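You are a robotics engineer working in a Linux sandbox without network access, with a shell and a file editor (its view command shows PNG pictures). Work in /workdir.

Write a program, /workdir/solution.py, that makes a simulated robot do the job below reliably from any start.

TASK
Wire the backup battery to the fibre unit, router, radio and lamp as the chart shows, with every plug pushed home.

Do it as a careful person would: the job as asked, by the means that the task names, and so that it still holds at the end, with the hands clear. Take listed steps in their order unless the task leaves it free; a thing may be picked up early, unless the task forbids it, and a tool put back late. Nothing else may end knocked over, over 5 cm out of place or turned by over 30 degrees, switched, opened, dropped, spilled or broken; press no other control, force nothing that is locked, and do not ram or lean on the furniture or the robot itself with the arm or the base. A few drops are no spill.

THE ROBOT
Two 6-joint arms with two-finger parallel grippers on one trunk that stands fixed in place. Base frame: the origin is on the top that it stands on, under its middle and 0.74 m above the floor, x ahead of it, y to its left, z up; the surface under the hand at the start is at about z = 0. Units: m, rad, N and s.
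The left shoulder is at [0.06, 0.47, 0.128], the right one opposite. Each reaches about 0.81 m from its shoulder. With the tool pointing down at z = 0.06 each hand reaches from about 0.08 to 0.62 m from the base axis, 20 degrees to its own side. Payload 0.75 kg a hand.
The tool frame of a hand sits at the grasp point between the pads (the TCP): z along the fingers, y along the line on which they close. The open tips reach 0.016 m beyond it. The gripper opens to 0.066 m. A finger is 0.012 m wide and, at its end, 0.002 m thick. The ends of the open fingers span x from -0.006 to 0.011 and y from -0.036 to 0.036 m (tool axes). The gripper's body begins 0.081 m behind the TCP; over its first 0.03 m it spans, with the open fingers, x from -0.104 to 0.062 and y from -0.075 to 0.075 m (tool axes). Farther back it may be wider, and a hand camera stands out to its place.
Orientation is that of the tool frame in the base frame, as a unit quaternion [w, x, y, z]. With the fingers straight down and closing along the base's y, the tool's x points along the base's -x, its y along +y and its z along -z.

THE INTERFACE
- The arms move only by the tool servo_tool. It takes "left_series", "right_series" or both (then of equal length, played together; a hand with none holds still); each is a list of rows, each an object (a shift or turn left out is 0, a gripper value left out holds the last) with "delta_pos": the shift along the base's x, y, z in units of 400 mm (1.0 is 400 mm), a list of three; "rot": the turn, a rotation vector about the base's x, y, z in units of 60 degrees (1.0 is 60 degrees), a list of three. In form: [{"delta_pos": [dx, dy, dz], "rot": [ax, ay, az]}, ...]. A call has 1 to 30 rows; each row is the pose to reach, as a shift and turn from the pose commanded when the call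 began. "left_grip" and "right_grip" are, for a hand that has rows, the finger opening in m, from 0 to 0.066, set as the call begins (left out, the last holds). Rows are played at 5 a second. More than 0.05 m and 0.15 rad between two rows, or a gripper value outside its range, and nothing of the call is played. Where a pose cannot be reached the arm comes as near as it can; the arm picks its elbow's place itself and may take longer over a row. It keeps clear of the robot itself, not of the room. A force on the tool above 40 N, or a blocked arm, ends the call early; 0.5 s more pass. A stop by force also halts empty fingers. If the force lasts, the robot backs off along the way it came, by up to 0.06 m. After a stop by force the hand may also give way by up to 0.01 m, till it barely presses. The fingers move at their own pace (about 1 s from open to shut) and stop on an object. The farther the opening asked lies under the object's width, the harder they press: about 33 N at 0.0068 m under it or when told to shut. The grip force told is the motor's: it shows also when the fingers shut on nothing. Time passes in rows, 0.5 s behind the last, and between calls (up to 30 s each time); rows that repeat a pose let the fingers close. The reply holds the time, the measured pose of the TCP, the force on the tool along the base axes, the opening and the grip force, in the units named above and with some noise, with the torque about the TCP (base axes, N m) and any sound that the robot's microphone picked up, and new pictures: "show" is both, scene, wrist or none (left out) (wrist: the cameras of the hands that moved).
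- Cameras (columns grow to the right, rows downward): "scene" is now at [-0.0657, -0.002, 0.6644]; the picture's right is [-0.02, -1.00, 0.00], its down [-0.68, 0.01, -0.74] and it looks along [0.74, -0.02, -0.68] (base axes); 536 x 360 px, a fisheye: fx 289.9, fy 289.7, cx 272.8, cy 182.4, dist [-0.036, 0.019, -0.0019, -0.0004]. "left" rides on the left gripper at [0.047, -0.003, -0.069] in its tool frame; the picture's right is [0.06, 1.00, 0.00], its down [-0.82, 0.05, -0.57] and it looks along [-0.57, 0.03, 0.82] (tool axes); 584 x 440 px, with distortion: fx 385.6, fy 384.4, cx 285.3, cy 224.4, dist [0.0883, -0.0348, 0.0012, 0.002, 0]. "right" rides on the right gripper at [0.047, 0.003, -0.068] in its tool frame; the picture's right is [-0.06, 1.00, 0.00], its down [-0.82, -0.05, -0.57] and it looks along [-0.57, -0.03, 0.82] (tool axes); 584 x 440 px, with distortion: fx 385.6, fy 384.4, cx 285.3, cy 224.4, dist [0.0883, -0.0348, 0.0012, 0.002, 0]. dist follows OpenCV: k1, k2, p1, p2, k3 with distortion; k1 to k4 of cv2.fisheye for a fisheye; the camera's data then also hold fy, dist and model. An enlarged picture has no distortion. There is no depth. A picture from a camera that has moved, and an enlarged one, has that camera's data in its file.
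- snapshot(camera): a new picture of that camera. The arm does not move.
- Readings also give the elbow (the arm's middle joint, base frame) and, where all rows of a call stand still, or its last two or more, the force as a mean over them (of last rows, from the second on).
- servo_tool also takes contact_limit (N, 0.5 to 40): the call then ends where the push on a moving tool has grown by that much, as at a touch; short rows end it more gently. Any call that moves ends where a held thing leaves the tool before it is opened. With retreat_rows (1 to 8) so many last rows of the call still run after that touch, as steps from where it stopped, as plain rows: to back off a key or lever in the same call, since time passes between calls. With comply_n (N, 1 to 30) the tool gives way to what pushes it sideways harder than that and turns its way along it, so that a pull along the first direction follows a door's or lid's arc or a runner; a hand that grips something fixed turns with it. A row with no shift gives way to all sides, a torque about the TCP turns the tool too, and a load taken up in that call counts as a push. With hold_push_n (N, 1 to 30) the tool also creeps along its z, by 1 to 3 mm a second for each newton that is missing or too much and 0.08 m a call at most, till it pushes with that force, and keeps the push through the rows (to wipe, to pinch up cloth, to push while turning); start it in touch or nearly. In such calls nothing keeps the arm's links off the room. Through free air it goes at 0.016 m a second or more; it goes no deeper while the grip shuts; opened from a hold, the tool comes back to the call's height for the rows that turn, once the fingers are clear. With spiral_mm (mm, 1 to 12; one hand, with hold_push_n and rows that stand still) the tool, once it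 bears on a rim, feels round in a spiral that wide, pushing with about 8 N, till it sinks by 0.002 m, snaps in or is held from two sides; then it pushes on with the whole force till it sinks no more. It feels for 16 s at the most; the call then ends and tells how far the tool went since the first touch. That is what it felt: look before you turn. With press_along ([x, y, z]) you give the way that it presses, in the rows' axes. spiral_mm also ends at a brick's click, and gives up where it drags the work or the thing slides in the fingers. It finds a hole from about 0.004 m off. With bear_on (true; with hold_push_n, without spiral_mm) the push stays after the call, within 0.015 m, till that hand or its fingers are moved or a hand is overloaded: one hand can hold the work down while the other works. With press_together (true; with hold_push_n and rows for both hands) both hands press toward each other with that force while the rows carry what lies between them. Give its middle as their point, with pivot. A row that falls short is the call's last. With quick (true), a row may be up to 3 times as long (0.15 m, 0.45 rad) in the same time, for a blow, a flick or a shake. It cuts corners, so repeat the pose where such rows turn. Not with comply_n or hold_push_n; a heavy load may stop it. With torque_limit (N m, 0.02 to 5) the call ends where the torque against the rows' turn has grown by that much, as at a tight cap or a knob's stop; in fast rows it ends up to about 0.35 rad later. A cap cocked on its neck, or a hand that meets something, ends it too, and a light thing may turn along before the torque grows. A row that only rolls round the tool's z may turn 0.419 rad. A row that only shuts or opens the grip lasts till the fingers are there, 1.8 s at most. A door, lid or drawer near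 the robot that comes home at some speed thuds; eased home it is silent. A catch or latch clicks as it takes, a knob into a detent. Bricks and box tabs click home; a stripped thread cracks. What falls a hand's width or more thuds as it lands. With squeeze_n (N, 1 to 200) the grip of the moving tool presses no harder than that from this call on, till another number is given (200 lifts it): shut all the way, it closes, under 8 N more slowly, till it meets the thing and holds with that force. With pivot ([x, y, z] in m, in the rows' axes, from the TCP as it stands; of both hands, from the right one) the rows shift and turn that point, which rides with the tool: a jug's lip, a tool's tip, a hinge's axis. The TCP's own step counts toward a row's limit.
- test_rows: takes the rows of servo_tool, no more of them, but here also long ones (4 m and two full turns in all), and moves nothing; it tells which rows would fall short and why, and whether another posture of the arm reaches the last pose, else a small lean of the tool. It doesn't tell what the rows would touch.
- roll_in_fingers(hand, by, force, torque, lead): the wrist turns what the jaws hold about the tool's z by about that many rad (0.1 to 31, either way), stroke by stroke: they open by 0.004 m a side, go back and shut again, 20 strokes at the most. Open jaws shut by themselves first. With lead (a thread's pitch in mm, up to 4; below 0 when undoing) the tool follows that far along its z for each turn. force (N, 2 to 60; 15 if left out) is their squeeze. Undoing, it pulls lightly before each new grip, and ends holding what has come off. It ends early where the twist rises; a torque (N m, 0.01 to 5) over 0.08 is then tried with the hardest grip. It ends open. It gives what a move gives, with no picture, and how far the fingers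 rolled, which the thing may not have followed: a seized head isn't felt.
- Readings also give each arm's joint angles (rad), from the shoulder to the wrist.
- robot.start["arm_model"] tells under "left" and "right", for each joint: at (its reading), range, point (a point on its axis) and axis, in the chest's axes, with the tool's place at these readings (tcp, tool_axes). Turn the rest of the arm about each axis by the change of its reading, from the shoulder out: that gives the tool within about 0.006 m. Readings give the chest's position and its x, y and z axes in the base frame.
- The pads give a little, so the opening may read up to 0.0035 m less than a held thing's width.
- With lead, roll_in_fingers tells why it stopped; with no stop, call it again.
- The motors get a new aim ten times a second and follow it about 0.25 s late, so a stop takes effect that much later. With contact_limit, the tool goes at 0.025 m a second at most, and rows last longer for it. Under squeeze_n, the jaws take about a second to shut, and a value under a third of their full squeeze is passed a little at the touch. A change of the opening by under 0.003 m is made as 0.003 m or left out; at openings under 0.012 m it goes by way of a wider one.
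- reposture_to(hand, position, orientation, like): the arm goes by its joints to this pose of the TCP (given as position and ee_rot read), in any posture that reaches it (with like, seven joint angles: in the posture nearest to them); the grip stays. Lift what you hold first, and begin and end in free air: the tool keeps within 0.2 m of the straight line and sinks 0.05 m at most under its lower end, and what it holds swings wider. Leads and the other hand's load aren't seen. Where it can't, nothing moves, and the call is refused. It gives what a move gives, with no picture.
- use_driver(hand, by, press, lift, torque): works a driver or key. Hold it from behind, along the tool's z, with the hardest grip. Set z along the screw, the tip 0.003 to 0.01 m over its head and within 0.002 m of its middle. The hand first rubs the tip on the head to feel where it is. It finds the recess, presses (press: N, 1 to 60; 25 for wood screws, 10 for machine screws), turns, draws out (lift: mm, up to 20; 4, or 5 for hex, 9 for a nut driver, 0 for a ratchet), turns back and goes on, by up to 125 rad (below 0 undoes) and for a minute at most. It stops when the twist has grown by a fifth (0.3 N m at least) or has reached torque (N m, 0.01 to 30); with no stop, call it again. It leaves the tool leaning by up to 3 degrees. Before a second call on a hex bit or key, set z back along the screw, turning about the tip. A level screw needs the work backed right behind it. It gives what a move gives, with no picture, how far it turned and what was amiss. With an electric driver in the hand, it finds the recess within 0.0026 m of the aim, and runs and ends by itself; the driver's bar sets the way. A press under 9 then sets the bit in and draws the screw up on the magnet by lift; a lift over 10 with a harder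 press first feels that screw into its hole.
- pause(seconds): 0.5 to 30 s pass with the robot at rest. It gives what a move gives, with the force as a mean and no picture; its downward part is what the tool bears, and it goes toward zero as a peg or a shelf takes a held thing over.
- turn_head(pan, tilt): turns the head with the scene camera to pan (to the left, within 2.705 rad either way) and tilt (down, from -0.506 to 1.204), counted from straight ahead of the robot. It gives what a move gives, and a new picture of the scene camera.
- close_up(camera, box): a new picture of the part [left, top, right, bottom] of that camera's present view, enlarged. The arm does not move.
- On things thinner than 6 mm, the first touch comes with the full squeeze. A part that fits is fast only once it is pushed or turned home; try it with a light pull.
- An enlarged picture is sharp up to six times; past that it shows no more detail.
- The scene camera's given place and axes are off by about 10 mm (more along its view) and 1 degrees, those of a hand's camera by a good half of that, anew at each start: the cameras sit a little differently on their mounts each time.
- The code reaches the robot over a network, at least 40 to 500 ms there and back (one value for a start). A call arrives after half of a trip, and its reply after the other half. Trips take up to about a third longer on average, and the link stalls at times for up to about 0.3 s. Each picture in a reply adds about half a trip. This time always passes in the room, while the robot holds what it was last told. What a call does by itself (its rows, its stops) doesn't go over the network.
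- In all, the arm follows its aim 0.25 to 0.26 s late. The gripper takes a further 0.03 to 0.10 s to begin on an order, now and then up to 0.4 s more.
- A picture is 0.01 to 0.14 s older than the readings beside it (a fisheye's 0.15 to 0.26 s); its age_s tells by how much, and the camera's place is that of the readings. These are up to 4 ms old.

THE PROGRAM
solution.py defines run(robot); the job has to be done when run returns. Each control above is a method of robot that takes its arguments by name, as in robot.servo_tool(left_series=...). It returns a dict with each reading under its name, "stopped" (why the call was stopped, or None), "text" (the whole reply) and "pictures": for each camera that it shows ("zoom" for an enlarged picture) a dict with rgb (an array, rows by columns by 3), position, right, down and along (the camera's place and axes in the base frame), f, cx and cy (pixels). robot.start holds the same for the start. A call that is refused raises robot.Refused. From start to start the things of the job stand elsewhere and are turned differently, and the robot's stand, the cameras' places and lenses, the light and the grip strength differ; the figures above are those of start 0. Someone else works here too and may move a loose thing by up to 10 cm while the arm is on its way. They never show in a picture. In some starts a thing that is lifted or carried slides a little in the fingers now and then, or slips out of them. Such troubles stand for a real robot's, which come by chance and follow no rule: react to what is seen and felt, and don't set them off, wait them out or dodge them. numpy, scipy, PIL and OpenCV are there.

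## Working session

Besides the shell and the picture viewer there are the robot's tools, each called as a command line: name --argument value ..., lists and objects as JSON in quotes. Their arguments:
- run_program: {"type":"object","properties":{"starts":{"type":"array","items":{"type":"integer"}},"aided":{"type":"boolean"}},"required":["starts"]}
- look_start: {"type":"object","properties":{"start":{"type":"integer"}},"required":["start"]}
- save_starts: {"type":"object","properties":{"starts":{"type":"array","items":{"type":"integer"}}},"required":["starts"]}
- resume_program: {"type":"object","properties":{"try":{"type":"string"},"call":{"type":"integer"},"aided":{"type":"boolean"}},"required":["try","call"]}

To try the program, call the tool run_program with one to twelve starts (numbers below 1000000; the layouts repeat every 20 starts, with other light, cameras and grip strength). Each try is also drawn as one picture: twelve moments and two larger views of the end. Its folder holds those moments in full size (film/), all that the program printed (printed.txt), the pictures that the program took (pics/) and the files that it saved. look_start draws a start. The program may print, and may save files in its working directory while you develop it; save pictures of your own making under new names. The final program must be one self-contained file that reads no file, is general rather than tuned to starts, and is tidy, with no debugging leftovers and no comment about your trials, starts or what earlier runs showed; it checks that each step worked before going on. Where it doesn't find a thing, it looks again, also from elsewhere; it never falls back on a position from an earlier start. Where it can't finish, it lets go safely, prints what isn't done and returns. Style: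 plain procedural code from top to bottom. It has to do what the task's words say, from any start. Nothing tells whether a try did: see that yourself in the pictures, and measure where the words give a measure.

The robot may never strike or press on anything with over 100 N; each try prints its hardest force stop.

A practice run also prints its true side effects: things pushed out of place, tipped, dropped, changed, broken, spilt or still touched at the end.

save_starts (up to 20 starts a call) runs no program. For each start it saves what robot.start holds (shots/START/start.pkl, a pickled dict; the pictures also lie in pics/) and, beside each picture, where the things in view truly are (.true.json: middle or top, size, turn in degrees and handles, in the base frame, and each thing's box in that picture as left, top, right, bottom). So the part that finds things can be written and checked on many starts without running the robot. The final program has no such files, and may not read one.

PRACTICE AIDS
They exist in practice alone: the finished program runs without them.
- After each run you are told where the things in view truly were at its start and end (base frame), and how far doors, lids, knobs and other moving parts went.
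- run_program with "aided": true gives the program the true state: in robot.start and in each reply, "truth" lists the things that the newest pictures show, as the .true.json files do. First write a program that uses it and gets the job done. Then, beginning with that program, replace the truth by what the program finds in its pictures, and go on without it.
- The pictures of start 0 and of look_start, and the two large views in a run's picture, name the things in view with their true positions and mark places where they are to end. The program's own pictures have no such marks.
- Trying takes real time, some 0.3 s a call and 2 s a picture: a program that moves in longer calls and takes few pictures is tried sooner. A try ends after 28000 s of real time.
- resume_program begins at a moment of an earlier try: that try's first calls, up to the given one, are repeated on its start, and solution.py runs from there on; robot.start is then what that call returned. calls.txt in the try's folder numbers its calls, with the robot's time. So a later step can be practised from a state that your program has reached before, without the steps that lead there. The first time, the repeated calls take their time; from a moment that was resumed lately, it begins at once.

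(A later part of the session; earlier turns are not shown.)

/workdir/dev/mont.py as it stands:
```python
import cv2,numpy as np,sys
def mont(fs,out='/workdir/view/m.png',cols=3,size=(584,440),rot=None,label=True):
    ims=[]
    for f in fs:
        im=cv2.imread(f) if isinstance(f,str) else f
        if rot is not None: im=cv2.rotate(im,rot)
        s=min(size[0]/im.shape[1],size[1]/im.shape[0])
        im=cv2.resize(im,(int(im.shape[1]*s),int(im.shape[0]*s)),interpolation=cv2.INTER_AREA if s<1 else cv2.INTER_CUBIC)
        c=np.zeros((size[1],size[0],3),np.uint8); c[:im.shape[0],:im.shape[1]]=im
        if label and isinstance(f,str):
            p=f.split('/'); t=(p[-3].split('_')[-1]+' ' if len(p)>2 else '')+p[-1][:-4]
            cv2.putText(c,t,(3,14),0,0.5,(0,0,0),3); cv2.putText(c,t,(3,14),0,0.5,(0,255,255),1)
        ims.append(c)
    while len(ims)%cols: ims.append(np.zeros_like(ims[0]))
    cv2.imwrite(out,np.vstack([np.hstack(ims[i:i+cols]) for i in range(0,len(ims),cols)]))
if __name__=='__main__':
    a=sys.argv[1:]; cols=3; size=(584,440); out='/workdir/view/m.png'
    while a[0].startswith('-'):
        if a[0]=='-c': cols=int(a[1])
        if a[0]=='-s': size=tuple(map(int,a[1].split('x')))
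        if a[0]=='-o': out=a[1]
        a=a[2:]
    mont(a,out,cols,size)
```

```bash
cd /workdir; cat src/p9_main.py dev/trace.py dev/off.py dev/pv.py dev/sub.py; ls runs runs/024_start0
```

```text
# ---------------------------------------------------------------- reading the chart

# The chart's colours, as parts of its paper's white. Each row has a port, a lead's stripe and a device's label.
STRIPES = {'yellow': (0.97, 0.83, 0.2), 'blue': (0.22, 0.38, 0.8), 'white': (1.02, 1.02, 1.05), 'orange': (1.0, 0.52, 0.2)}
LABELS = {'fibre unit': (1.02, 1.02, 1.05), 'router': (0.18, 0.18, 0.2), 'radio': (0.85, 0.24, 0.22), 'lamp': (0.22, 0.55, 0.38)}
PORT_COLUMN = (0.47, 0.5, 0.55)


def best_order(rows):
    """For each cell, the best sum that gives each row one name of its own, and the number of that order."""
    sums = np.array([sum(rows[name][row] for row, name in enumerate(order)) for order in permutations(rows)])
    return sums.max(0), sums.argmax(0)


def match_chart(job, view):
    """Lay four rows over the chart, at all places and slants; gives the best match and its rows."""
    best = (0.0, None)
    for slant in np.linspace(-0.12, 0.12, 7):
        across, height = np.meshgrid(np.arange(-0.2, 0.22, 0.004), np.arange(0.44, 0.08, -0.001))
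        height = height + slant * across
        points = np.stack([-0.19 - 0.36 * (height - 0.26), across, height], -1)
        rgb = sample(view.smooth, project(view, placed(points, job.board.place, job.board.axes)))
        rgb = rgb / np.percentile(rgb[110:250, 35:70], 70, axis=(0, 1))

        def rows(colour, size, aside, pitch):
            likeness = cv2.blur(np.exp(-((rgb - colour) ** 2).sum(-1) / 0.08), size)
            return [np.roll(likeness, (-row * pitch, -aside), (0, 1))[30:170, 25:80] for row in range(4)]

        for pitch in range(39, 49):
            leads, lead_order = best_order({name: rows(colour, (20, 3), 0, pitch) for name, colour in STRIPES.items()})
            devices, device_order = best_order({name: rows(colour, (6, 24), 25, pitch) for name, colour in LABELS.items()})
            total = (leads + devices + sum(rows(PORT_COLUMN, (5, 40), -24, pitch))) / 12
            cell = np.unravel_index(total.argmax(), total.shape)
            if total[cell] > best[0]:
                best = (total[cell], list(zip(PORTS, list(permutations(STRIPES))[lead_order[cell]],
                                              list(permutations(LABELS))[device_order[cell]])))
    return best


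def read_chart(job):
    """Gives the chart's rows: port, colour of the lead and device."""
    middle = placed([-0.19, 0.01, 0.26], job.board.place, job.board.axes)
    for hand, across in (('left', 0.30), ('right', 0.30), ('left', 0.24), ('right', 0.24)):
        travel(job, hand, *aim_camera(job, hand, np.array([0.49, across * SIDE[hand], 0.25]), middle, 40 * SIDE[hand]),
               grip=0.066, heights=(0.2,))
        score, rows = match_chart(job, snapshot(job, hand))
        trace('chart', score, rows)
        if score > 0.55:
            return rows
    raise Setback('the chart cannot be read')


# ---------------------------------------------------------------- the job

def recover(job):
    """After a setback, lay down or leave what the hand holds, and draw the hand back."""
    hand = job.busy
    for _ in range(3) if hand else ():
        try:
            place, axes = tool_pose(job, hand)
            if job.holding == 'loose' and opening(job, hand) > 0.002:
                clear = place + X * max(0.0, job.board.place[0] + 0.1 - place[0])
                move(job, hand, (clear, axes), (np.r_[clear[:2], min(place[2], 0.022)], axes), pace=0.008)
            elif job.holding == 'plugged':
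                move(job, hand, (place, axes))
            return let_go(job, hand, max(0.032, opening(job, hand)))
        except (Setback, job.robot.Refused):
            job.holding = None


def attempt(job, step, *arguments, tries):
    """Try a step till it says that it is done; gives whether it is."""
    for _ in range(tries):
        try:
            if step(job, *arguments):
                return True
        except (Setback, job.robot.Refused) as setback:
            print('Setback:', setback)
            trace('SETBACK', setback)
            recover(job)
    return False


def draw_aside(job, device, ahead):
    """Draw a lead by its device end to that side of the table, which brings its other end before the battery."""
    side = np.sign(device.across)
    wanted = placed([ahead, 0.5 * side, 0], job.board.place, job.board.axes)
    plug = find_plug(job, device.colour, device.kind, device.kinds, job.board.place[1] + 0.28 * side, 0.32)
    if abs(plug.place[1] - wanted[1]) > 0.05:
        device.lies = shift_plug(job, plug, wanted, 0.0)
    return True


def connect(job, socket):
    """Take the next step towards a plug that is home in this socket; gives whether it is seen to be."""
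    trace('== connect', socket.name, job.reading['time_s'])
    if socket.filled:
        seen = inspect(job, socket)
        if seen and seen.gap < HOME_GAP:
            return True
        if seen:
            return push_from_behind(job, socket, seen.plug)
        socket.filled = False
    plug = find_plug(job, socket.colour, socket.kind, socket.kinds, socket.lies, 1.2)
    grip = pushing_grip(job, plug, socket, 0.008)
    if grip:
        socket.lies = socket.place[1]
        insert(job, grip, pick_up(job, plug, grip, (PUSH_GRIP,)), socket)
    else:
        socket.lies = shift_plug(job, plug, socket.place + 0.12 * X, wrap(180 - bearing_of(plug.axes)), socket)
    return False


def survey(job):
    """Learn the cameras, find the sockets and give each its lead from the chart."""
    calibrate_cameras(job)
    find_board(job)
    find_sockets(job)
    for port, colour, device in read_chart(job):
        ends = job.sockets[port], job.sockets[device]
        for socket in ends:
            socket.colour, socket.kinds = colour, sorted({end.kind for end in ends})
            socket.lies, socket.stances = socket.place[1], stances(job, socket)
            trace(socket.name, colour, [(grip.hand, grip.pitch, grip.lean) for grip in socket.stances])
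    return True


def run(robot):
    job = new_job(robot)
    for hand in HANDS:
        take_command(job, hand, *park_pose(hand))
    undone = list(SOCKETS)
    if attempt(job, survey, tries=2):
        for name, ahead in (('lamp', 0.2), ('radio', 0.11), ('fibre unit', 0.2), ('router', 0.11)):
            attempt(job, draw_aside, job.sockets[name], ahead, tries=3)
        order = [job.sockets[name] for name in ('USB B', 'USB A', '9 V', '12 V', 'router', 'fibre unit', 'radio', 'lamp')]
        for _ in range(4):
            job.disturbed = False
            undone = [socket.name for socket in order if not attempt(job, connect, socket, tries=9)]
            break
    for hand in HANDS:
        attempt(job, park, hand, tries=1)
    print('Not done: the plugs of ' + ', '.join(undone) if undone else 'All eight plugs are home.')

import pickle as _pickle, copy as _copy
class _Proxy:
    def __init__(self,robot,first=0):
        self._r=robot; self.start=robot.start; self.Refused=robot.Refused; self.n=first; self.t=robot.start.get('time_s',0); self.job=None; self.log=[]
    def __getattr__(self,k):
        f=getattr(self._r,k)
        def call(**kw):
            self.n+=1; r=f(**kw); self.t=r.get('time_s',self.t)
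            return r
        return call
_P=[None]
def _fmt(a):
    if isinstance(a,(float,np.floating)): return '%.4g'%a if abs(a)>=0.1 else '%.3f'%a
    if isinstance(a,(np.ndarray,list,tuple)): return '['+' '.join(_fmt(b) for b in a)+']'
    return str(a)
def trace(*a):
    p=_P[0]
    with open('trace.txt','a') as f: f.write('%d %.0f '%(p.n,p.t)+' '.join(_fmt(b) for b in a)+'\n')
def trace_state(job,**kw):
    d={k:v for k,v in vars(job).items() if k not in('robot','reading','lens')}; d['reading']={k:v for k,v in job.reading.items() if k!='pictures'}
    d['lens']={h:SimpleNamespace(**{**vars(v),'rgb':np.zeros((440,584,0)),'smooth':None}) for h,v in job.lens.items()}
    _pickle.dump((d,kw),open('job_%d.pkl'%_P[0].n,'wb'))
def trace_servo(job,hand):
    r=job.reading
    with open('servo.txt','a') as f: f.write(' '.join('%.5f'%v for v in np.r_[_P[0].n,SIDE[hand],bool(r['stopped']),job.aim[hand],joints_now(job,hand),r[hand+'_contact_force'],r[hand+'_moment'],job.way[hand],job.trim[hand]])+'\n')
_new_job=new_job
def new_job(robot):
    _P[0]=_Proxy(robot); return _new_job(_P[0])
def load(robot,run,n):
    import glob
    d,kw=_pickle.load(open(glob.glob('/workdir/runs/%s*/job_%d.pkl'%(run,n))[0],'rb')); _P[0]=_Proxy(robot,n)
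    return SimpleNamespace(**d,robot=_P[0]),SimpleNamespace(**kw)
import glob,json,pickle,sys,numpy as np,cv2
exec(''.join(open(f).read() for f in sorted(glob.glob('/workdir/src/p*.py'))))
np.set_printoptions(precision=3,suppress=True,linewidth=200)
sys.path.insert(0,'/workdir/dev')
from mont import mont
def pic(f):
    d=json.load(open(f[:-4]+'.json')); d['rgb']=cv2.imread(f)[:,:,::-1].copy(); return d
def offjob(s):
    class R: start=pickle.load(open(f'/workdir/shots/{s%20}/start.pkl','rb'))
    return new_job(R)
def pics(run):
    hand=None
    for f in sorted(glob.glob(f'/workdir/runs/{run}/pics/*.png')):
        k=f.split('_')[-1][:-4]
        if k in('left','right'): hand=k
        if k!='scene' and '000_' not in f: yield f,hand,k
def show(ims,cols,size=(584,440)): mont([i[:,:,::-1].copy() for i in ims],cols=cols,size=size)
def draw(im,view,parts,place,axes,col=(0,255,0),covers=(),k=1):
    pts=outline(view,parts,place,axes,4.0,covers)[0]
    for u in project(view,pts): cv2.circle(im,tuple((np.round(((u+0.5)*k-0.5)*16)).astype(int)),12,col,-1,cv2.LINE_AA,4)
    return im
ERR={(0,'left'):(-1,-2.1,-6.5),(0,'right'):(4.7,2.8,-6.7),(1,'left'):(-6.9,-2.5,6),(2,'left'):(2.4,-1.8,-6.7),(2,'right'):(-0.6,0.6,-2.3),(3,'left'):(4,-2.9,-8.6),(3,'right'):(11.2,3,-14.2),(4,'left'):(5.1,-.9,-5.8),(5,'left'):(-9.8,3,6.1),(6,'left'):(-.8,7.2,-.4),(6,'right'):(-.8,.4,-.4),(7,'left'):(-7.4,2.3,5.6),(7,'right'):(-3.1,-6.9,-2.2),(8,'left'):(-2.2,1.1,-4.2),(9,'left'):(2.4,-.3,-7.1),(9,'right'):(-4.8,4.1,5.9)}
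def caljob(s):
    job=offjob(s)
    for h in HANDS: job.mount[h].error=np.array(ERR.get((s,h),(0,0,0)))/1000
    job.board=SimpleNamespace(place=np.array([0.3,0,0]),axes=np.eye(3))
    return job
PAL=np.array([[0,0,255],[255,255,0],[255,100,0],[255,255,255],[0,0,0]],np.uint8)
def trace(*a): print(*a)
def trace_state(*a,**k): pass
def trace_servo(*a,**k): pass
from pv import listing
def at(run,t): return pic(min(listing(run),key=lambda l:abs(l[0]-t))[2])
# pv.py RUN [-c n] [-s WxH] t0:t1 ... | t ...   -> montage of the program's pictures by robot time
import sys,glob,os,cv2,numpy as np
sys.path.insert(0,'/workdir/dev')
from mont import mont
def listing(run):
    d=glob.glob('/workdir/runs/%s*'%run)[0]
    fs=sorted([f for f in glob.glob(d+'/pics/*.png') if not os.path.basename(f).startswith('000_')],key=lambda f:int(os.path.basename(f).split('_')[0]))
    calls=[l.split() for l in open(d+'/calls.txt') if l.split()[-1] in('snapshot','close_up')]
    return [(float(c[1]),int(c[0]),f) for c,f in zip(calls[-len(fs):],fs)]
if __name__=='__main__':
    a=sys.argv[1:]; L=listing(a[0]); a=a[1:]; cols=4; size=(438,330)
    while a[0].startswith('-'):
        if a[0]=='-c': cols=int(a[1])
        if a[0]=='-s': size=tuple(map(int,a[1].split('x')))
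        a=a[2:]
    sel=[]
    for x in a:
        if ':' in x:
            p=[float(v) for v in x.split(':')]; sel+=[l for l in L if p[0]<=l[0]<=p[1]][::int(p[2]) if len(p)>2 else 1]
        else: sel.append(min(L,key=lambda l:abs(l[0]-float(x))))
    ims=[]
    for t,c,f in sel:
        im=cv2.resize(cv2.imread(f),size,interpolation=cv2.INTER_AREA); s='%.1f c%d %s'%(t,c,os.path.basename(f)[:-4])
        cv2.putText(im,s,(3,14),0,0.5,(0,0,0),3); cv2.putText(im,s,(3,14),0,0.5,(0,255,255),1); ims.append(im)
    if os.path.exists('/workdir/view/m.png'): os.remove('/workdir/view/m.png')
    mont(ims,cols=cols,size=size)
def sub(f,*pairs):
    s=open('/workdir/src/'+f).read()
    for a,b in pairs:
        assert s.count(a)>=1,(f,a); s=s.replace(a,b)
    open('/workdir/src/'+f,'w').write(s)
runs:
002_start1
003_start0
004_start0
004_start1
004_start2
005_start0
006_start0
007_start0
008_start0
009_start0
010_start0
011_start0
012_start0
013_start0
014_start0
015_start0
016_start0
017_start0
017_start3
017_start5
018_start0
019_start0
019_start1
019_start2
019_start3
019_start4
019_start5
019_start6
019_start7
019_start8
019_start9
020_start0
021_start0
022_start0
023_start0
024_start0

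runs/024_start0:
calls.txt
film
film.png
pics
printed.txt
solution.py
trace.txt
```

View /workdir/start0/pics/000_scene.png

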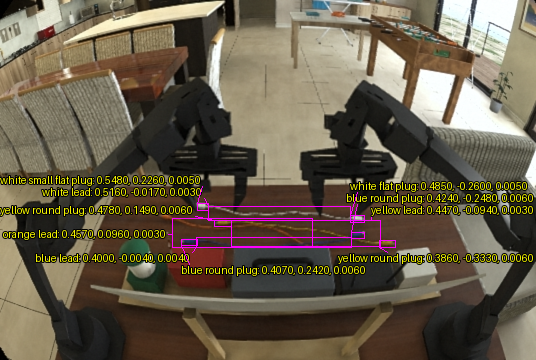

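```bash
cd /workdir; cut -c1-230 runs/024_start0/trace.txt | sed -n 1,175p
```

```text
board 0.5216 [0.325 -0.0240 0.0420] 0.969 [0.3219 -0.0259 0.0375]
socket USB A 0.8743 [0.3189 0.0072 0.0385] [-2.984 -3.407 -0.3866]
socket USB B 0.8317 [0.3157 0.0476 0.0381] [0.0524 -3.842 0.3094]
socket radio 0.8249 [0.3173 0.1742 0.0384] [0.3903 -3.976 0.1541]
socket lamp 0.838 [0.3189 0.3227 0.0394] [0.9108 -2.699 0.0980]
socket 12 V 0.9115 [0.3194 -0.0446 0.0395] [-2.853 -2.804 -0.2515]
socket 9 V 0.8806 [0.321 -0.0963 0.0407] [-3.043 -1.815 0.3035]
socket router 0.874 [0.3197 -0.2282 0.0417] [-3.08 -1.021 0.6428]
socket fibre unit 0.6369 [0.315 -0.3828 0.0227] [-3.215 10.35 0.3457]
chart 0.7258 [[9 V yellow fibre unit] [12 V blue router] [USB A white radio] [USB B orange lamp]]
9 V yellow [[right 18 0] [right 14 0] [right 22 0] [right 11 0] [right 26 0] [right 8 0] [right 30 0] [right 34 0]]
fibre unit yellow [[right 18 0] [right 14 0] [right 22 0]]
12 V blue [[right 18 0] [right 14 0] [right 22 0] [right 11 0] [right 26 0] [right 30 0]]
router blue [[right 18 0] [right 14 0] [right 22 0] [right 11 0] [right 26 0] [right 30 0] [right 34 0]]
USB A white [[left 18 0] [left 14 0] [left 11 0] [right 11 0]]
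radio white [[left 30 0] [left 34 0]]
USB B orange [[left 18 0] [left 14 0] [left 22 0] [left 11 0] [left 26 0] [left 30 0] [left 34 0]]
lamp orange [[left 18 0] [left 22 0] [left 26 0] [left 30 0] [left 34 0]]
look left 0.22 [[0.5052 0.318 1.364]]
recognise orange flat 0.3241 0.323 0.1928 True [0.5085 0.3227 0.0150]
recognise orange round 0.5766 0.9983 0.0000 True [0.5065 0.3241 0.0114]
shift [0.5065 0.3241 0.0114] 75.49 to [0.5182 0.47 0.0062] 75.49 {'hand': 'left', 'facing': 0, 'pitch': 0, 'roll': 0}
recognise orange round 0.8072 0.9962 0.0000 True [0.5018 0.3338 0.0072]
pick orange round {'hand': 'left', 'facing': 0, 'pitch': 0, 'roll': 0} [0.5018 0.3338 0.0072] 76.27 0.0000 0
recognise orange round 0.9043 0.9426 0.6752 True [0.5005 0.3329 0.0070]
 down [-1.713 0.3411 -0.7558] 0.0170
held 0.9645 [5.969 -0.0322 11.21] [29.27 -0.2043 11.19] [0.1033 0.0004 179.6] 0.0110
look left 0.22 [[0.5592 0.221 1.568]]
recognise white flat 0.9154 0.992 0.0310 True [0.5553 0.2169 0.0131]
recognise white small 0.9154 0.992 1 True [0.5553 0.2169 0.0131]
shift [0.5553 0.2169 0.0131] 82.24 to [0.4282 0.47 0.0050] 82.24 {'hand': 'left', 'facing': 0, 'pitch': 0, 'roll': 0}
recognise white small 0.8891 0.9895 0.0000 True [0.5507 0.224 0.0055]
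pick white small {'hand': 'left', 'facing': 0, 'pitch': 0, 'roll': 0} [0.5507 0.224 0.0055] 83.18 0.0000 0
recognise white small 0.8977 0.8584 0.2816 True [0.549 0.2227 0.0054]
 down [0.2072 0.3121 -0.3975] 0.0161
held 0.8208 [3.777 0.0005 10.76] [24.11 -0.2349 13.36] [-11.41 0.2551 179] 0.0159
look right -0.36 [[0.3932 -0.336 1.597]]
recognise yellow round 0.9145 0.992 0.9957 True [0.3948 -0.3384 0.0117]
shift [0.3948 -0.3384 0.0117] -100.6 to [0.5182 -0.53 0.0062] -100.6 {'hand': 'right', 'facing': 0, 'pitch': 0, 'roll': 0}
recognise yellow round 0.8905 0.9377 0.9564 True [0.3895 -0.3378 0.0083]
pick yellow round {'hand': 'right', 'facing': 0, 'pitch': 0, 'roll': 0} [0.3895 -0.3378 0.0083] -99.31 0.0000 0
recognise yellow round 0.8869 0.9454 0.9413 True [0.3888 -0.3357 0.0082]
 down [0.4959 0.0402 -0.5498] 0.0181
held 0.859 [3.075 0.0739 11.47] [26.37 0.2519 11.95] [1.856 -0.0071 -179.6] 0.0108
look right -0.36 [[0.4362 -0.253 1.595]]
recognise blue round 0.917 0.9523 0.8107 True [0.4374 -0.254 0.0091]
shift [0.4374 -0.254 0.0091] -106.9 to [0.4282 -0.53 0.0062] -106.9 {'hand': 'right', 'facing': 0, 'pitch': 0, 'roll': 0}
recognise blue round 0.8338 0.9283 0.7666 True [0.4328 -0.2515 0.0083]
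pick blue round {'hand': 'right', 'facing': 0, 'pitch': 0, 'roll': 0} [0.4328 -0.2515 0.0083] -106.4 0.0000 0
recognise blue round 0.9025 0.9472 0.7472 True [0.4315 -0.2498 0.0082]
 down [-0.1601 -0.0588 -0.2144] 0.0181
held 0.8378 [3.349 0.0662 10.82] [26.64 0.1386 11.36] [2.097 -0.0033 -179.8] 0.0108
== connect USB B 243.8
look left 0.0600 [[0.4172 -0.0350 1.6]]
recognise orange flat 0.9243 0.9854 1 True [0.4184 -0.0291 0.0095]
recognise orange round 0.5798 0.5477 0.3029 True [0.4196 -0.0336 -0.0008]
recognise orange flat 0.9201 0.9499 1 True [0.4132 -0.0234 0.0049]
pick orange flat {'hand': 'left', 'facing': 180, 'pitch': 18, 'roll': 0, 'lean': 0} [0.4132 -0.0234 0.0049] -99.34 -0.0050 0
recognise orange flat 0.9189 0.9496 1 True [0.4119 -0.0239 0.0049]
 down [1.328 -0.8648 0.634] 0.0185
held 0.9477 [-2.429 0.1527 14] [-24.45 0.5003 20.62] [-1.158 16.72 -0.7084] 0.0159
held 0.9511 [-2.544 0.1751 13.97] [-24.73 0.6319 20.01] [-1.285 15.23 -0.98] 0.0159
 sight 0.7292 miss [-27.14 0.6852 -0.1555] gap 38.89 [-0.2338 -5.972 -0.0714] at [314 47.41 37.35] [-0.1311 -4.485 0.4877] F [0.8 0.1 3.9]
held 0.9586 [-2.457 0.1527 13.81] [-24.62 0.6102 19.93] [-1.32 15.45 -0.9746] 0.0159
SETBACK the orange plug has slid too far in the fingers
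== connect USB B 287.2
look left 0.0600 [[0.3832 0.0190 1.595]]
recognise orange flat 0.9137 0.9882 1 True [0.3866 0.0204 0.0073]
recognise orange round 0.5915 0.534 0.5729 True [0.383 0.0203 -0.0042]
SETBACK the left arm stopped: stopped in row 15 (left hand): the arm was blocked (forearm on something outside); the commanded pose is now the measured one
== connect USB B 299.4
look left 0.0600 [[0.3842 0.0190 1.6]]
recognise orange flat 0.9115 0.9884 1 True [0.3869 0.0205 0.0074]
recognise orange round 0.5923 0.5378 0.5977 True [0.3835 0.0204 -0.0039]
recognise orange flat 0.9096 0.99 1 True [0.3827 0.0242 0.0032]
pick orange flat {'hand': 'left', 'facing': 180, 'pitch': 18, 'roll': 0, 'lean': 0} [0.3827 0.0242 0.0032] -159.4 -0.0050 0
recognise orange flat 0.9159 0.9902 1 True [0.3809 0.0252 0.0030]
 down [-2.163 1.081 -7.174] 0.0166
held 0.9421 [0.0288 0.1464 21.61] [-21.97 0.524 28.32] [-0.5515 16.96 -0.8725] 0.0156
held 0.9497 [0.0374 0.1638 21.6] [-21.95 0.5942 28.33] [-0.5763 17.03 -1.002] 0.0156
 sight 0.7074 miss [-25.67 2.331 7.357] gap 24.22 [0.6383 -4.312 0.0139] at [315.1 47.22 37.45] [0.0107 -3.93 0.4562] F [1.3 -1.2 2.8]
held 0.9499 [0.0290 0.1699 21.63] [-21.96 0.5957 28.34] [-0.5943 16.99 -0.9878] 0.0156
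 sight 0.7038 miss [-16.65 2.773 6.085] gap 17.91 [1.001 -5.15 0.7285] at [315.3 47.29 38.57] [0.352 -8.628 -0.2176] F [12.8 -14.9 -0.8]
 sight 0.6861 miss [-9.158 1.219 1.171] gap 16.65 [-0.3532 -0.0236 -0.2681] at [315.1 47.11 39.46] [0.2157 -8.468 -0.2777] F [11.7 -13.6 -0.6]
 sight 0.6717 miss [-5.427 0.8381 -0.3525] gap 14.97 [0.0355 -0.2879 0.4849] at [315 47.18 39.69] [0.2348 -8.412 -0.3217] F [11.2 -13.2 -1.2]
 sight 0.6867 miss [-2.551 0.6103 0.536] gap 10.9 [-0.0447 -0.0608 -0.2362] at [314.8 47.12 39.86] [0.2245 -8.374 -0.3298] F [10.6 -13.4 -2]
 sight 0.6429 miss [-0.6087 -0.6197 -0.5847] gap 10.51 [-0.6124 -0.5826 0.2138] at [314.7 47.32 39.61] [0.2697 -8.359 -0.4044] F [-3.8 6.4 -0.1]
 sight 0.712 miss [-0.6382 1.512 0.6813] gap 8.951 [0.2063 -0.5402 -0.2548] at [314.6 47.24 39.87] [0.2693 -8.327 -0.3616] F [7 -9.7 -2.8]
 sight 0.7093 miss [-4.613 1.328 2.998] gap 9.865 [0.0595 0.3294 -0.3137] at [314.8 47.36 39.54] [0.2298 -8.322 -0.3292] F [1 -2.2 -5.7]
held 0.9408 [0.0740 0.188 21.8] [-21.85 0.5992 28.74] [-0.538 17.57 -0.9576] 0.0156
 sight 0.7043 miss [1.689 1.033 0.0838] gap 7.026 [0.2483 0.6843 0.5847] at [314.8 47.17 39.88] [0.2722 -8.305 -0.35] F [10.7 -13.8 -0.4]
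push 0 gap 7.026 False slid [0.0450 0.0181 0.172]
held 0.9516 [0.2335 0.2048 22.13] [-21.52 0.588 29.6] [-0.6088 18.95 -0.8706] 0.0156
 sight 0.9066 miss [3.665 0.1348 0.0394] gap 4.856 [0.1178 1.608 0.6044] at [314.7 46.99 39.87] [0.3108 -8.298 -0.3831] F [11.6 -7.3 -1.2]
push 6 gap 4.856 True slid [0.2044 0.0350 0.5068]
held 0.9533 [0.3802 0.2704 22.24] [-21.25 0.7247 30.05] [-0.874 19.86 -1.002] 0.0156
 sight 0.8999 miss [3.601 0.0789 0.0550] gap 4.668 [0.423 2.48 0.8801] at [314.8 46.73 39.82] [0.2947 -8.295 -0.3913] F [22.1 -17.8 0.0000]
push 9 gap 4.668 True slid [0.3512 0.1005 0.6148]
held 0.9602 [0.9098 0.5408 22.25] [-20.5 1.568 30.59] [-1.689 21.31 -2.303] 0.0159
 sight 0.915 miss [4.293 0.0418 -0.1113] gap 3.846 [0.718 3.672 2.457] at [314.8 46.41 39.99] [0.2226 -8.309 -0.3125] F [24.2 -16 2.1]
push 12 gap 3.846 True slid [0.8808 0.3709 0.6196]
held 0.9583 [1.256 0.6449 22.33] [-19.97 1.929 31.1] [-1.754 22.47 -2.936] 0.0159
 sight 0.8947 miss [4.299 0.0070 -0.0818] gap 3.489 [0.6774 4.859 3.343] at [314.8 46.38 39.81] [0.1795 -8.319 -0.2793] F [28.8 -19.4 2.9]
push 15 gap 3.489 True slid [1.227 0.475 0.7058]
held 0.9304 [4.513 0.6594 21.54] [-15.94 2.556 31.88] [-2.227 26.86 -4.377] 0.0159
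 sight 0.9295 miss [4.268 0.9721 -0.1301] gap 2.611 [1.033 8.572 4.967] at [314.8 47.13 39.58] [0.2529 -8.321 -0.3063] F [29.1 -15.7 4]
push 18 gap 2.611 True slid [4.484 0.4895 -0.0876]
== connect USB B 354.5
inspect USB B 0.977 [-3.729 -2.06 0.132] [0.4907 -0.5232 5.414]
 sight 0.7895 miss [3.218 0.0544 0.6382] gap 5.253 [0.0941 -0.5437 5.296] at [314.9 47.1 39.21] [0.374 -8.303 -0.1839] F [0.6 -0.3 3.7]
behind 0.0055 [-0.4092 -0.6191 2.894]
 behind 6 [1.51 -2.056 -5.202] [7.3 -0.4 2.3]
 behind 10 [3.53 -4.823 -10.66] [18 -7.6 5.2]
 behind 14 [5.013 -5.848 -13.27] [23.4 -9.8 7]
SETBACK the left arm stopped: stopped in row 5 (left hand): the force on the tool passed its limit at 40 N (the readings are from after the stop); the commanded pose is now the measured one
== connect USB B 378.7
inspect USB B 0.4125 [2.989 -2.016 0.5501] [4.85 -8.877 5.059]
look left 0.0600 [[0.3382 0.0420 1.181]]
recognise orange flat 0.2667 0.5432 0.0126 True [0.3399 0.0473 0.0284]
recognise orange round 0.2876 0.3325 0.0174 True [0.3462 0.0455 0.0335]
look right -0.0600 [[0.3452 0.0800 1.373]]
recognise orange flat 0.3073 0.5547 0.2076 True [0.3481 0.0583 0.0392]
recognise orange round 0.3332 0.6137 0.0000 True [0.3593 0.0485 0.0606]
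look left 0.22 []
look right -0.22 []
look left 0.36 [[0.5242 0.451 1.594]]
recognise orange flat 0.5592 0.4785 0.1548 True [0.526 0.4513 -0.0012]
recognise orange round 0.9167 0.9971 0.8564 True [0.5213 0.446 0.0136]
look right -0.36 []
look left 0.5 [[0.5232 0.452 1.59]]
recognise orange flat 0.5618 0.4778 0.1236 True [0.5224 0.4535 0.0225]
recognise orange round 0.9461 0.9367 0.8295 True [0.5201 0.4536 0.0187]
look right -0.5 []
SETBACK no loose orange plug is in sight
== connect USB B 477
look left 0.0600 [[0.3412 0.0420 1.197]]
recognise orange flat 0.2663 0.4738 0.2319 True [0.3508 0.0504 0.0459]
recognise orange round 0.2911 0.3424 0.0322 True [0.3481 0.0458 0.0371]
look right -0.0600 [[0.3452 0.0800 1.377]]
recognise orange flat 0.3118 0.5067 0.0969 True [0.3493 0.0588 0.0393]
recognise orange round 0.3228 0.5366 0.0000 True [0.3615 0.0506 0.0584]
look left 0.22 []
look right -0.22 []
look left 0.36 [[0.5242 0.451 1.594]]
recognise orange flat 0.5549 0.4705 0.1258 True [0.5228 0.444 0.0209]
recognise orange round 0.9188 0.9966 0.7902 True [0.5214 0.446 0.0134]
look right -0.36 []
look left 0.5 [[0.5232 0.453 1.589]]
recognise orange flat 0.5828 0.4774 0.1069 True [0.5223 0.4534 0.0220]
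recognise orange round 0.9801 0.9259 0.8725 True [0.5201 0.4536 0.0186]
look right -0.5 []
SETBACK no loose orange plug is in sight
== connect USB B 584.2
look left 0.0600 [[0.3392 0.0410 1.192]]
recognise orange flat 0.2761 0.4771 0.0345 True [0.3497 0.0503 0.0454]
recognise orange round 0.3005 0.3385 0.0406 True [0.3473 0.0456 0.0355]
look right -0.0600 [[0.3452 0.0800 1.368]]
recognise orange flat 0.3041 0.5343 0.1784 True [0.3485 0.0583 0.0394]
recognise orange round 0.3213 0.5251 0.0000 True [0.3622 0.0496 0.0595]
look left 0.22 []
look right -0.22 []
look left 0.36 [[0.5232 0.452 1.596]]
recognise orange flat 0.5561 0.466 0.1271 True [0.5228 0.4444 0.0207]
recognise orange round 0.9192 0.9971 0.7933 True [0.5214 0.4464 0.0134]
look right -0.36 []
look left 0.5 [[0.5232 0.452 1.586]]
recognise orange flat 0.5603 0.5121 0.1569 True [0.5225 0.4533 0.0219]
recognise orange round 0.9433 0.9465 0.784 True [0.5202 0.4535 0.0186]
look right -0.5 []
SETBACK no loose orange plug is in sight
== connect USB B 692
look left 0.0600 [[0.3422 0.0430 1.217]]
recognise orange flat 0.2527 0.334 0.1527 True [0.3567 0.0520 0.0460]
recognise orange round 0.3065 0.3463 0.0233 True [0.3482 0.0463 0.0368]
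look right -0.0600 [[0.3452 0.0800 1.373]]
```

```bash
cd /workdir; sed -n 125,260p runs/024_start0/calls.txt | tr '\n' ';'; echo; cat runs/024_start0/printed.txt | head -60
```

```text
125 238.5 s servo_tool;126 240.1 s servo_tool;127 242.0 s servo_tool;128 243.8 s servo_tool;129 246.3 s servo_tool;130 247.2 s reposture_to;131 252.4 s servo_tool;132 253.9 s servo_tool;133 254.1 s snapshot;134 254.9 s close_up;135 260.3 s servo_tool;136 261.3 s servo_tool;137 261.4 s snapshot;138 261.8 s close_up;139 263.6 s servo_tool;140 263.7 s close_up;141 265.9 s servo_tool;142 267.2 s servo_tool;143 268.9 s servo_tool;144 270.8 s servo_tool;145 273.0 s servo_tool;146 273.2 s close_up;147 277.6 s servo_tool;148 277.8 s close_up;149 278.1 s close_up;150 280.3 s servo_tool;151 280.4 s close_up;152 283.5 s servo_tool;153 285.3 s servo_tool;154 287.2 s servo_tool;155 290.9 s servo_tool;156 291.1 s snapshot;157 292.1 s close_up;158 295.9 s servo_tool;159 297.6 s servo_tool;160 299.4 s servo_tool;161 302.7 s servo_tool;162 302.8 s snapshot;163 303.7 s close_up;164 307.8 s servo_tool;165 308.0 s snapshot;166 308.2 s close_up;167 310.5 s servo_tool;168 310.6 s close_up;169 312.8 s servo_tool;170 314.3 s servo_tool;171 316.1 s servo_tool;172 318.0 s servo_tool;173 320.1 s servo_tool;174 320.2 s close_up;175 322.8 s servo_tool;176 323.0 s close_up;177 323.2 s close_up;178 325.4 s servo_tool;179 325.5 s close_up;180 325.8 s close_up;181 327.7 s servo_tool;182 327.9 s close_up;183 329.4 s servo_tool;184 329.6 s close_up;185 330.9 s servo_tool;186 331.1 s close_up;187 332.5 s servo_tool;188 332.6 s close_up;189 334.0 s servo_tool;190 334.1 s close_up;191 335.5 s servo_tool;192 335.6 s close_up;193 337.8 s servo_tool;194 337.9 s close_up;195 338.2 s close_up;196 339.9 s servo_tool;197 340.1 s close_up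;198 340.3 s close_up;199 342.1 s servo_tool;200 342.2 s close_up;201 342.4 s close_up;202 344.2 s servo_tool;203 344.3 s close_up;204 344.5 s close_up;205 346.2 s servo_tool;206 346.4 s close_up;207 346.6 s close_up;208 348.4 s servo_tool;209 348.5 s close_up;210 348.8 s close_up;211 350.6 s servo_tool;212 352.4 s servo_tool;213 354.5 s servo_tool;214 356.1 s servo_tool;215 356.3 s close_up;216 356.6 s close_up;217 358.6 s servo_tool;218 360.6 s servo_tool;219 362.2 s servo_tool;220 363.9 s servo_tool;221 366.0 s servo_tool;222 367.6 s servo_tool;223 369.3 s servo_tool;224 370.9 s servo_tool;225 372.7 s servo_tool;226 374.0 s servo_tool;227 376.9 s servo_tool;228 378.7 s servo_tool;229 380.6 s servo_tool;230 380.7 s close_up;231 383.5 s servo_tool;232 383.6 s snapshot;233 384.6 s close_up;234 389.9 s servo_tool;235 391.3 s servo_tool;236 392.2 s reposture_to;237 397.3 s servo_tool;238 398.7 s servo_tool;239 398.9 s snapshot;240 399.8 s close_up;241 405.3 s servo_tool;242 406.7 s servo_tool;243 407.6 s reposture_to;244 412.2 s servo_tool;245 412.4 s snapshot;246 417.8 s servo_tool;247 418.7 s reposture_to;248 423.4 s servo_tool;249 423.6 s snapshot;250 429.0 s servo_tool;251 429.9 s reposture_to;252 434.5 s servo_tool;253 434.7 s snapshot;254 435.5 s close_up;255 440.4 s servo_tool;256 441.2 s reposture_to;257 445.9 s servo_tool;258 446.1 s snapshot;259 451.4 s servo_tool;260 452.3 s reposture_to;
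Setback: the orange plug has slid too far in the fingers
Setback: the left arm stopped: stopped in row 15 (left hand): the arm was blocked (forearm on something outside); the commanded pose is now the measured one
Setback: the left arm stopped: stopped in row 5 (left hand): the force on the tool passed its limit at 40 N (the readings are from after the stop); the commanded pose is now the measured one
Setback: no loose orange plug is in sight
Setback: no loose orange plug is in sight
Setback: no loose orange plug is in sight
Setback: no loose orange plug is in sight
Setback: no loose orange plug is in sight
Setback: the white plug is no longer where it was
Setback: the white plug is no longer where it was
Setback: the right arm stopped: stopped in row 5 (right hand): the force on the tool passed its limit at 40 N (the readings are from after the stop); the commanded pose is now the measured one
Setback: the right arm stopped: stopped in row 4 (right hand): the held thing left the tool; the commanded pose is now the measured one
Setback: the right arm stopped: stopped in row 2 (right hand): the force on the tool passed its limit at 40 N (the readings are from after the stop); the commanded pose is now the measured one
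Setback: the right arm stopped: stopped in row 5 (right hand): the force on the tool passed its limit at 40 N (the readings are from after the stop); the commanded pose is now the measured one
Setback: the right arm stopped: stopped in row 5 (right hand): the arm was blocked; the commanded pose is now the measured one
Setback: the right arm stopped: stopped in row 5 (right hand): the held thing left the tool; the commanded pose is now the measured one
Setback: the yellow plug lies otherwise than it seemed to
Setback: the yellow plug lies otherwise than it seemed to
Setback: the yellow plug lies otherwise than it seemed to
Setback: the yellow plug lies otherwise than it seemed to
Setback: the yellow plug lies otherwise than it seemed to
Setback: the yellow plug lies otherwise than it seemed to
Setback: the yellow plug lies otherwise than it seemed to
Setback: the socket of the fibre unit is not in sight
Setback: the socket of the fibre unit is not in sight
Setback: the socket of the fibre unit is not in sight
Setback: the socket of the fibre unit is not in sight
Setback: the white plug has slid too far in the fingers
Setback: the white plug has slid too far in the fingers
Setback: the white plug has slid too far in the fingers
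Setback: the white plug has slid too far in the fingers
Setback: the white plug has slid too far in the fingers
Setback: the white plug has slid too far in the fingers
Setback: the white plug has slid too far in the fingers
Setback: the white plug has slid too far in the fingers
Not done: the plugs of USB B, USB A, 9 V, fibre unit, radio, lamp
```

```bash
cd /workdir; grep -n "== connect" runs/024_start0/trace.txt | tr '\n' ';'; echo; awk '/== connect 12 V/{f=1} /== connect fibre/{f=0} f' runs/024_start0/trace.txt | grep -v "^recognise\|^look" | cut -c1-200 | head -120
```

```text
53:== connect USB B 243.8;66:== connect USB B 287.2;71:== connect USB B 299.4;108:== connect USB B 354.5;116:== connect USB B 378.7;135:== connect USB B 477;153:== connect USB B 584.2;171:== connect USB B 692;189:== connect USB B 799.6;207:== connect USB A 906.9;215:== connect USB A 966.9;226:== connect USB A 1044;233:== connect USB A 1080;243:== connect USB A 1131;275:== connect USB A 1186;280:== connect USB A 1205;288:== connect USB A 1228;295:== connect USB A 1250;303:== connect 9 V 1273;322:== connect 9 V 1319;332:== connect 9 V 1345;340:== connect 9 V 1368;347:== connect 9 V 1396;354:== connect 9 V 1424;361:== connect 9 V 1449;368:== connect 9 V 1473;375:== connect 9 V 1501;382:== connect 12 V 1529;409:== connect 12 V 1587;412:== connect router 1589;421:== connect router 1629;462:== connect router 1701;465:== connect fibre unit 1703;474:== connect fibre unit 1739;501:== connect fibre unit 1796;527:== connect fibre unit 1844;555:== connect fibre unit 1894;570:== connect fibre unit 1933;600:== connect fibre unit 1984;634:== connect fibre unit 2039;649:== connect fibre unit 2078;663:== connect radio 2114;673:== connect radio 2162;686:== connect radio 2201;699:== connect radio 2236;712:== connect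 radio 2270;725:== connect radio 2305;738:== connect radio 2340;751:== connect radio 2375;764:== connect radio 2410;777:== connect lamp 2445;787:== connect lamp 2481;797:== connect lamp 2527;807:== connect lamp 2571;817:== connect lamp 2613;827:== connect lamp 2654;837:== connect lamp 2694;847:== connect lamp 2735;857:== connect lamp 2778;
== connect 12 V 1529
pick blue round {'hand': 'right', 'facing': 180, 'pitch': 18, 'roll': 0, 'lean': 0} [0.4304 -0.0393 0.0036] 78.82 -0.0050 0
 down [-0.2157 -0.1119 0.0074] 0.0170
held 0.9789 [-0.6898 0.0284 13.14] [-22.92 -0.0271 20.13] [0.0208 17.46 0.1354] 0.0110
held 0.9734 [-0.4238 0.0509 12.67] [-22.58 -0.2017 19.89] [0.0965 18.05 0.6163] 0.0110
 sight 0.8124 miss [-25.4 -4.319 1.242] gap 33.18 [-5.352 -2.117 -0.3289] at [319.2 -44.07 38.94] [-3.064 -2.135 -0.1539] F [2.6 1.8 3.4]
held 0.9823 [-0.5185 0.0495 12.77] [-22.68 -0.2028 19.97] [0.0967 18 0.6155] 0.0110
 sight 0.7611 miss [-14.61 -4.855 -3.389] gap 30.17 [-2.12 -0.3197 0.3635] at [319.8 -43.82 39.79] [-2.931 -1.698 -0.1827] F [-5.8 -8.6 -1.5]
 sight 0.7509 miss [-8.744 -0.1698 3.263] gap 13.11 [-0.1307 -0.4211 -0.1004] at [319.3 -44.02 39.66] [-2.934 -1.779 -0.1164] F [7.5 8.9 -2]
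 sight 0.729 miss [-5.014 -1.516 0.1296] gap 14.27 [-0.0591 -0.4527 0.0361] at [319.3 -43.99 40.02] [-2.912 -1.844 -0.1109] F [14 17.1 -0.5]
 sight 0.7387 miss [-3.352 -0.6866 0.8376] gap 11.36 [-0.1573 0.0548 -0.0639] at [319.3 -44.02 39.84] [-2.915 -1.886 -0.0874] F [14.4 17.3 -0.1]
held 0.9791 [-0.5376 0.0594 12.83] [-22.7 -0.1797 20.02] [0.0917 17.98 0.5832] 0.0110
 sight 0.8426 miss [2.481 -0.408 0.4381] gap 6.179 [-0.0353 0.0446 -0.0070] at [319.2 -43.93 40.25] [-2.898 -1.896 -0.0665] F [13.4 15.5 -2.6]
push 0 gap 6.179 True slid [-0.0192 0.0098 0.0563]
held 0.9411 [-0.4579 0.0622 13.12] [-22.12 -0.0787 21.7] [0.0280 21.61 0.3494] 0.0110
 sight 0.9658 miss [5.867 -0.1096 -1.482] gap 4.395 [0.2423 3.306 0.3028] at [319.2 -44.22 40.3] [-2.853 -1.895 -0.0894] F [14.2 12.5 -4.7]
push 6 gap 4.395 True slid [0.0605 0.0126 0.3419]
held 0.9448 [-0.3038 0.0510 12.95] [-21.89 -0.2311 21.73] [0.0935 22.13 0.693] 0.0110
 sight 0.9587 miss [8.314 -0.0971 -1.623] gap 1.984 [0.2392 3.679 -0.2812] at [319.2 -44.18 40.53] [-2.854 -1.892 -0.0750] F [12.7 7.2 -7.4]
push 9 gap 1.984 True slid [0.2147 0.0014 0.1782]
held 0.9434 [-0.1192 0.0529 12.69] [-21.68 -0.2983 21.52] [0.1257 22.26 0.861] 0.0110
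 sight 0.9937 miss [10.5 -0.1223 -1.594] gap -0.3065 [0.2394 3.782 -0.5098] at [319.2 -44.35 40.57] [-2.855 -1.888 -0.0597] F [28.8 23.2 -2.3]
push 12 gap -0.3065 True slid [0.3992 0.0033 -0.0827]
== connect 12 V 1587
inspect 12 V 0.9783 [3.058 0.9888 -0.8386] [-9.02 3.436 -0.3545]
 sight 0.9806 miss [10.06 -0.0674 -1.463] gap -0.1036 [-0.0573 3.38 -0.5842] at [319 -45.19 39.75] [-2.893 -1.903 -0.1045] F [5.7 7.1 1.8]
== connect router 1589
shift [0.4457 -0.4726 0.0135] -98.26 to [0.4282 -0.235 0.0062] 159.6 {'hand': 'right', 'facing': 0, 'pitch': 0, 'roll': 0}
pick blue round {'hand': 'right', 'facing': 0, 'pitch': 0, 'roll': 0} [0.4433 -0.4699 0.0084] -96.99 0.0000 0
 down [0.0308 0.9263 -1.096] 0.0188
held 0.8491 [2.864 0.0483 12.12] [26.16 0.4367 12.11] [-0.0401 0.0003 -179] 0.0108
== connect router 1629
pick blue round {'hand': 'right', 'facing': 180, 'pitch': 18, 'roll': 0, 'lean': 0} [0.4288 -0.2456 0.0039] 154.3 -0.0050 0
 down [0.7573 0.7195 1.021] 0.0169
held 0.9928 [-2.02 0.0424 12.56] [-24.14 -0.2939 19.88] [0.1321 18.3 0.8198] 0.0110
held 0.9669 [-2.068 0.0231 12.69] [-24.21 -0.3109 19.94] [0.1325 18.12 0.8141] 0.0110
 sight 0.8238 miss [-24.51 -1.125 2.426] gap 29.89 [-4.128 -2.087 -0.7579] at [318.3 -227.4 40.28] [-3.422 -1.127 0.8368] F [1.3 0.7 4.3]
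held 0.9409 [-2.353 0.0002 13.21] [-24.59 -0.2963 20.17] [0.1237 17.38 0.7215] 0.0110
 sight 0.7761 miss [-14.95 -0.9309 1.862] gap 21.58 [-0.4935 -1.435 0.0524] at [318.5 -227 40.83] [-3.302 -1.391 0.7485] F [11.2 7.3 -2.3]
 sight 0.7427 miss [-9.383 -0.8487 0.9952] gap 17.23 [-0.2752 -0.4395 -0.1595] at [318.6 -227 40.98] [-3.24 -1.437 0.7861] F [10.1 6.3 -2.6]
 sight 0.8155 miss [-4.446 -0.2561 1.061] gap 12.11 [0.3446 0.0744 0.2005] at [318.5 -226.8 41.11] [-3.212 -1.443 0.8273] F [10.2 7.2 -2.3]
 sight 0.7281 miss [-1.932 -1.975 0.1842] gap 11.01 [-0.3508 -0.1749 -0.232] at [318.5 -226.9 41.23] [-3.225 -1.421 0.8429] F [10.8 7.5 -2.2]
 sight 0.8061 miss [-2.663 -0.8356 2.408] gap 8.459 [-0.1261 -0.2619 0.1296] at [318.5 -226.7 41.01] [-3.226 -1.422 0.8547] F [-1.5 -1.2 -4.7]
 sight 0.7862 miss [-1.063 -0.171 -3.095] gap 15.57 [0.2704 -0.6268 -0.0130] at [318.3 -226.8 41.11] [-3.208 -1.409 0.8958] F [-1.7 -1.2 2.9]
 sight 0.8053 miss [-2.009 -0.8741 1.879] gap 8.537 [-0.1378 0.0069 -0.1712] at [318.3 -226.9 41.2] [-3.23 -1.412 0.9015] F [7.1 4.8 -3.8]
held 0.9835 [-2.124 0.0319 12.74] [-24.24 -0.2358 20.06] [0.1066 18.3 0.6524] 0.0110
 sight 0.9605 miss [0.3419 -0.8567 3.138] gap 4.076 [-0.3181 1.655 -0.7426] at [318.4 -226.8 40.89] [-3.204 -1.413 0.9098] F [14.4 8.5 -2.8]
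push 0 gap 4.076 False slid [0.229 0.0317 -0.4754]
held 0.9783 [-2.273 0.0409 13.07] [-24.49 -0.1454 20.1] [0.0801 17.56 0.453] 0.0110
 sight 0.7185 miss [-12.58 -2.229 0.0426] gap 22.34 [-0.0757 -1.357 0.253] at [318.2 -226.8 40.97] [-3.269 -1.564 0.8961] F [-8.8 -5.9 -0.9]
 sight 0.7844 miss [-9.513 -0.4767 2.906] gap 14.31 [0.0566 -0.4014 0.1889] at [318.5 -227 40.8] [-3.276 -1.572 0.8552] F [10.1 6.7 -2.2]
 sight 0.7497 miss [-4.901 -1.093 0.7073] gap 13.12 [-0.3372 -0.0374 -0.3961] at [318.4 -226.6 41.08] [-3.252 -1.531 0.885] F [10.6 7.3 -2.4]
 sight 0.7413 miss [-3.315 -1.26 1.007] gap 11.11 [-0.1192 -0.0878 -0.0455] at [318.5 -226.4 41.07] [-3.253 -1.514 0.9041] F [8.4 4.7 -4.8]
 sight 0.7653 miss [-0.9877 -1.26 0.8801] gap 9.054 [-0.0017 -0.2622 -0.0173] at [318.5 -226.8 41.07] [-3.253 -1.503 0.9192] F [9.9 6.3 -1.8]
 sight 0.7723 miss [-0.9023 -1.29 0.9921] gap 8.795 [-0.0290 -0.2275 -0.0201] at [318.5 -226.8 41.13] [-3.264 -1.485 0.9197] F [2 1.8 -2.8]
 sight 0.7863 miss [-0.7015 -1.957 1.424] gap 7.987 [-0.333 -0.3144 0.0859] at [318.5 -226.7 41.21] [-3.253 -1.475 0.9314] F [2.9 2.5 -2.3]
held 0.97 [-2.076 0.1094 12.61] [-24.16 0.0806 20.04] [0.0132 18.6 0.0701] 0.0110
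 sight 0.8165 miss [1.68 0.0430 -0.5491] gap 8.077 [-0.1733 1.02 0.1383] at [318.5 -226.7 41.11] [-3.224 -1.465 0.9651] F [12.1 7.7 -3.6]
push 0 gap 8.077 False slid [0.1965 0.0685 -0.4578]
held 0.9632 [-1.985 0.0468 12.78] [-23.91 -0.1793 20.64] [0.0961 19.74 0.5504] 0.0110
 sight 0.9949 miss [4.705 0.0396 -0.5602] gap 4.785 [0.0966 1.798 -0.6412] at [318.5 -226.7 41.07] [-3.18 -1.48 0.944] F [8.3 3.4 -3.7]
push 6 gap 4.785 True slid [0.2882 0.0059 -0.2966]
held 0.9473 [-2.032 0.0445 12.89] [-23.99 -0.2015 20.67] [0.1055 19.51 0.5988] 0.0110
 sight 0.9929 miss [9.893 -0.0331 -0.7326] gap 0.0797 [0.0538 1.039 -0.6714] at [318.4 -226.6 41.15] [-3.216 -1.484 0.9948] F [17.6 8.5 -0.1]
push 9 gap 0.0797 True slid [0.2404 0.0036 -0.1816]
held 0.9385 [-1.842 0.0186 12.64] [-23.86 -0.2665 20.25] [0.1238 19.05 0.6935] 0.0110
 sight 0.9947 miss [9.721 -0.0487 -0.6457] gap 0.1119 [-0.2049 1.064 -1.098] at [318.4 -226.3 41.01] [-3.191 -1.481 0.9911] F [32 15.5 -2.8]
push 12 gap 0.1119 True slid [0.4307 -0.0223 -0.4307]
== connect router 1701
inspect router 0.9658 [2.673 2.485 -0.7618] [-8.671 1.254 -0.988]
 sight 0.9918 miss [9.984 -0.0632 -1.073] gap 0.1481 [-0.1755 1.201 -0.9295] at [318.4 -228.4 40.87] [-3.357 -1.452 0.8327] F [1.6 1.9 4.2]
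```

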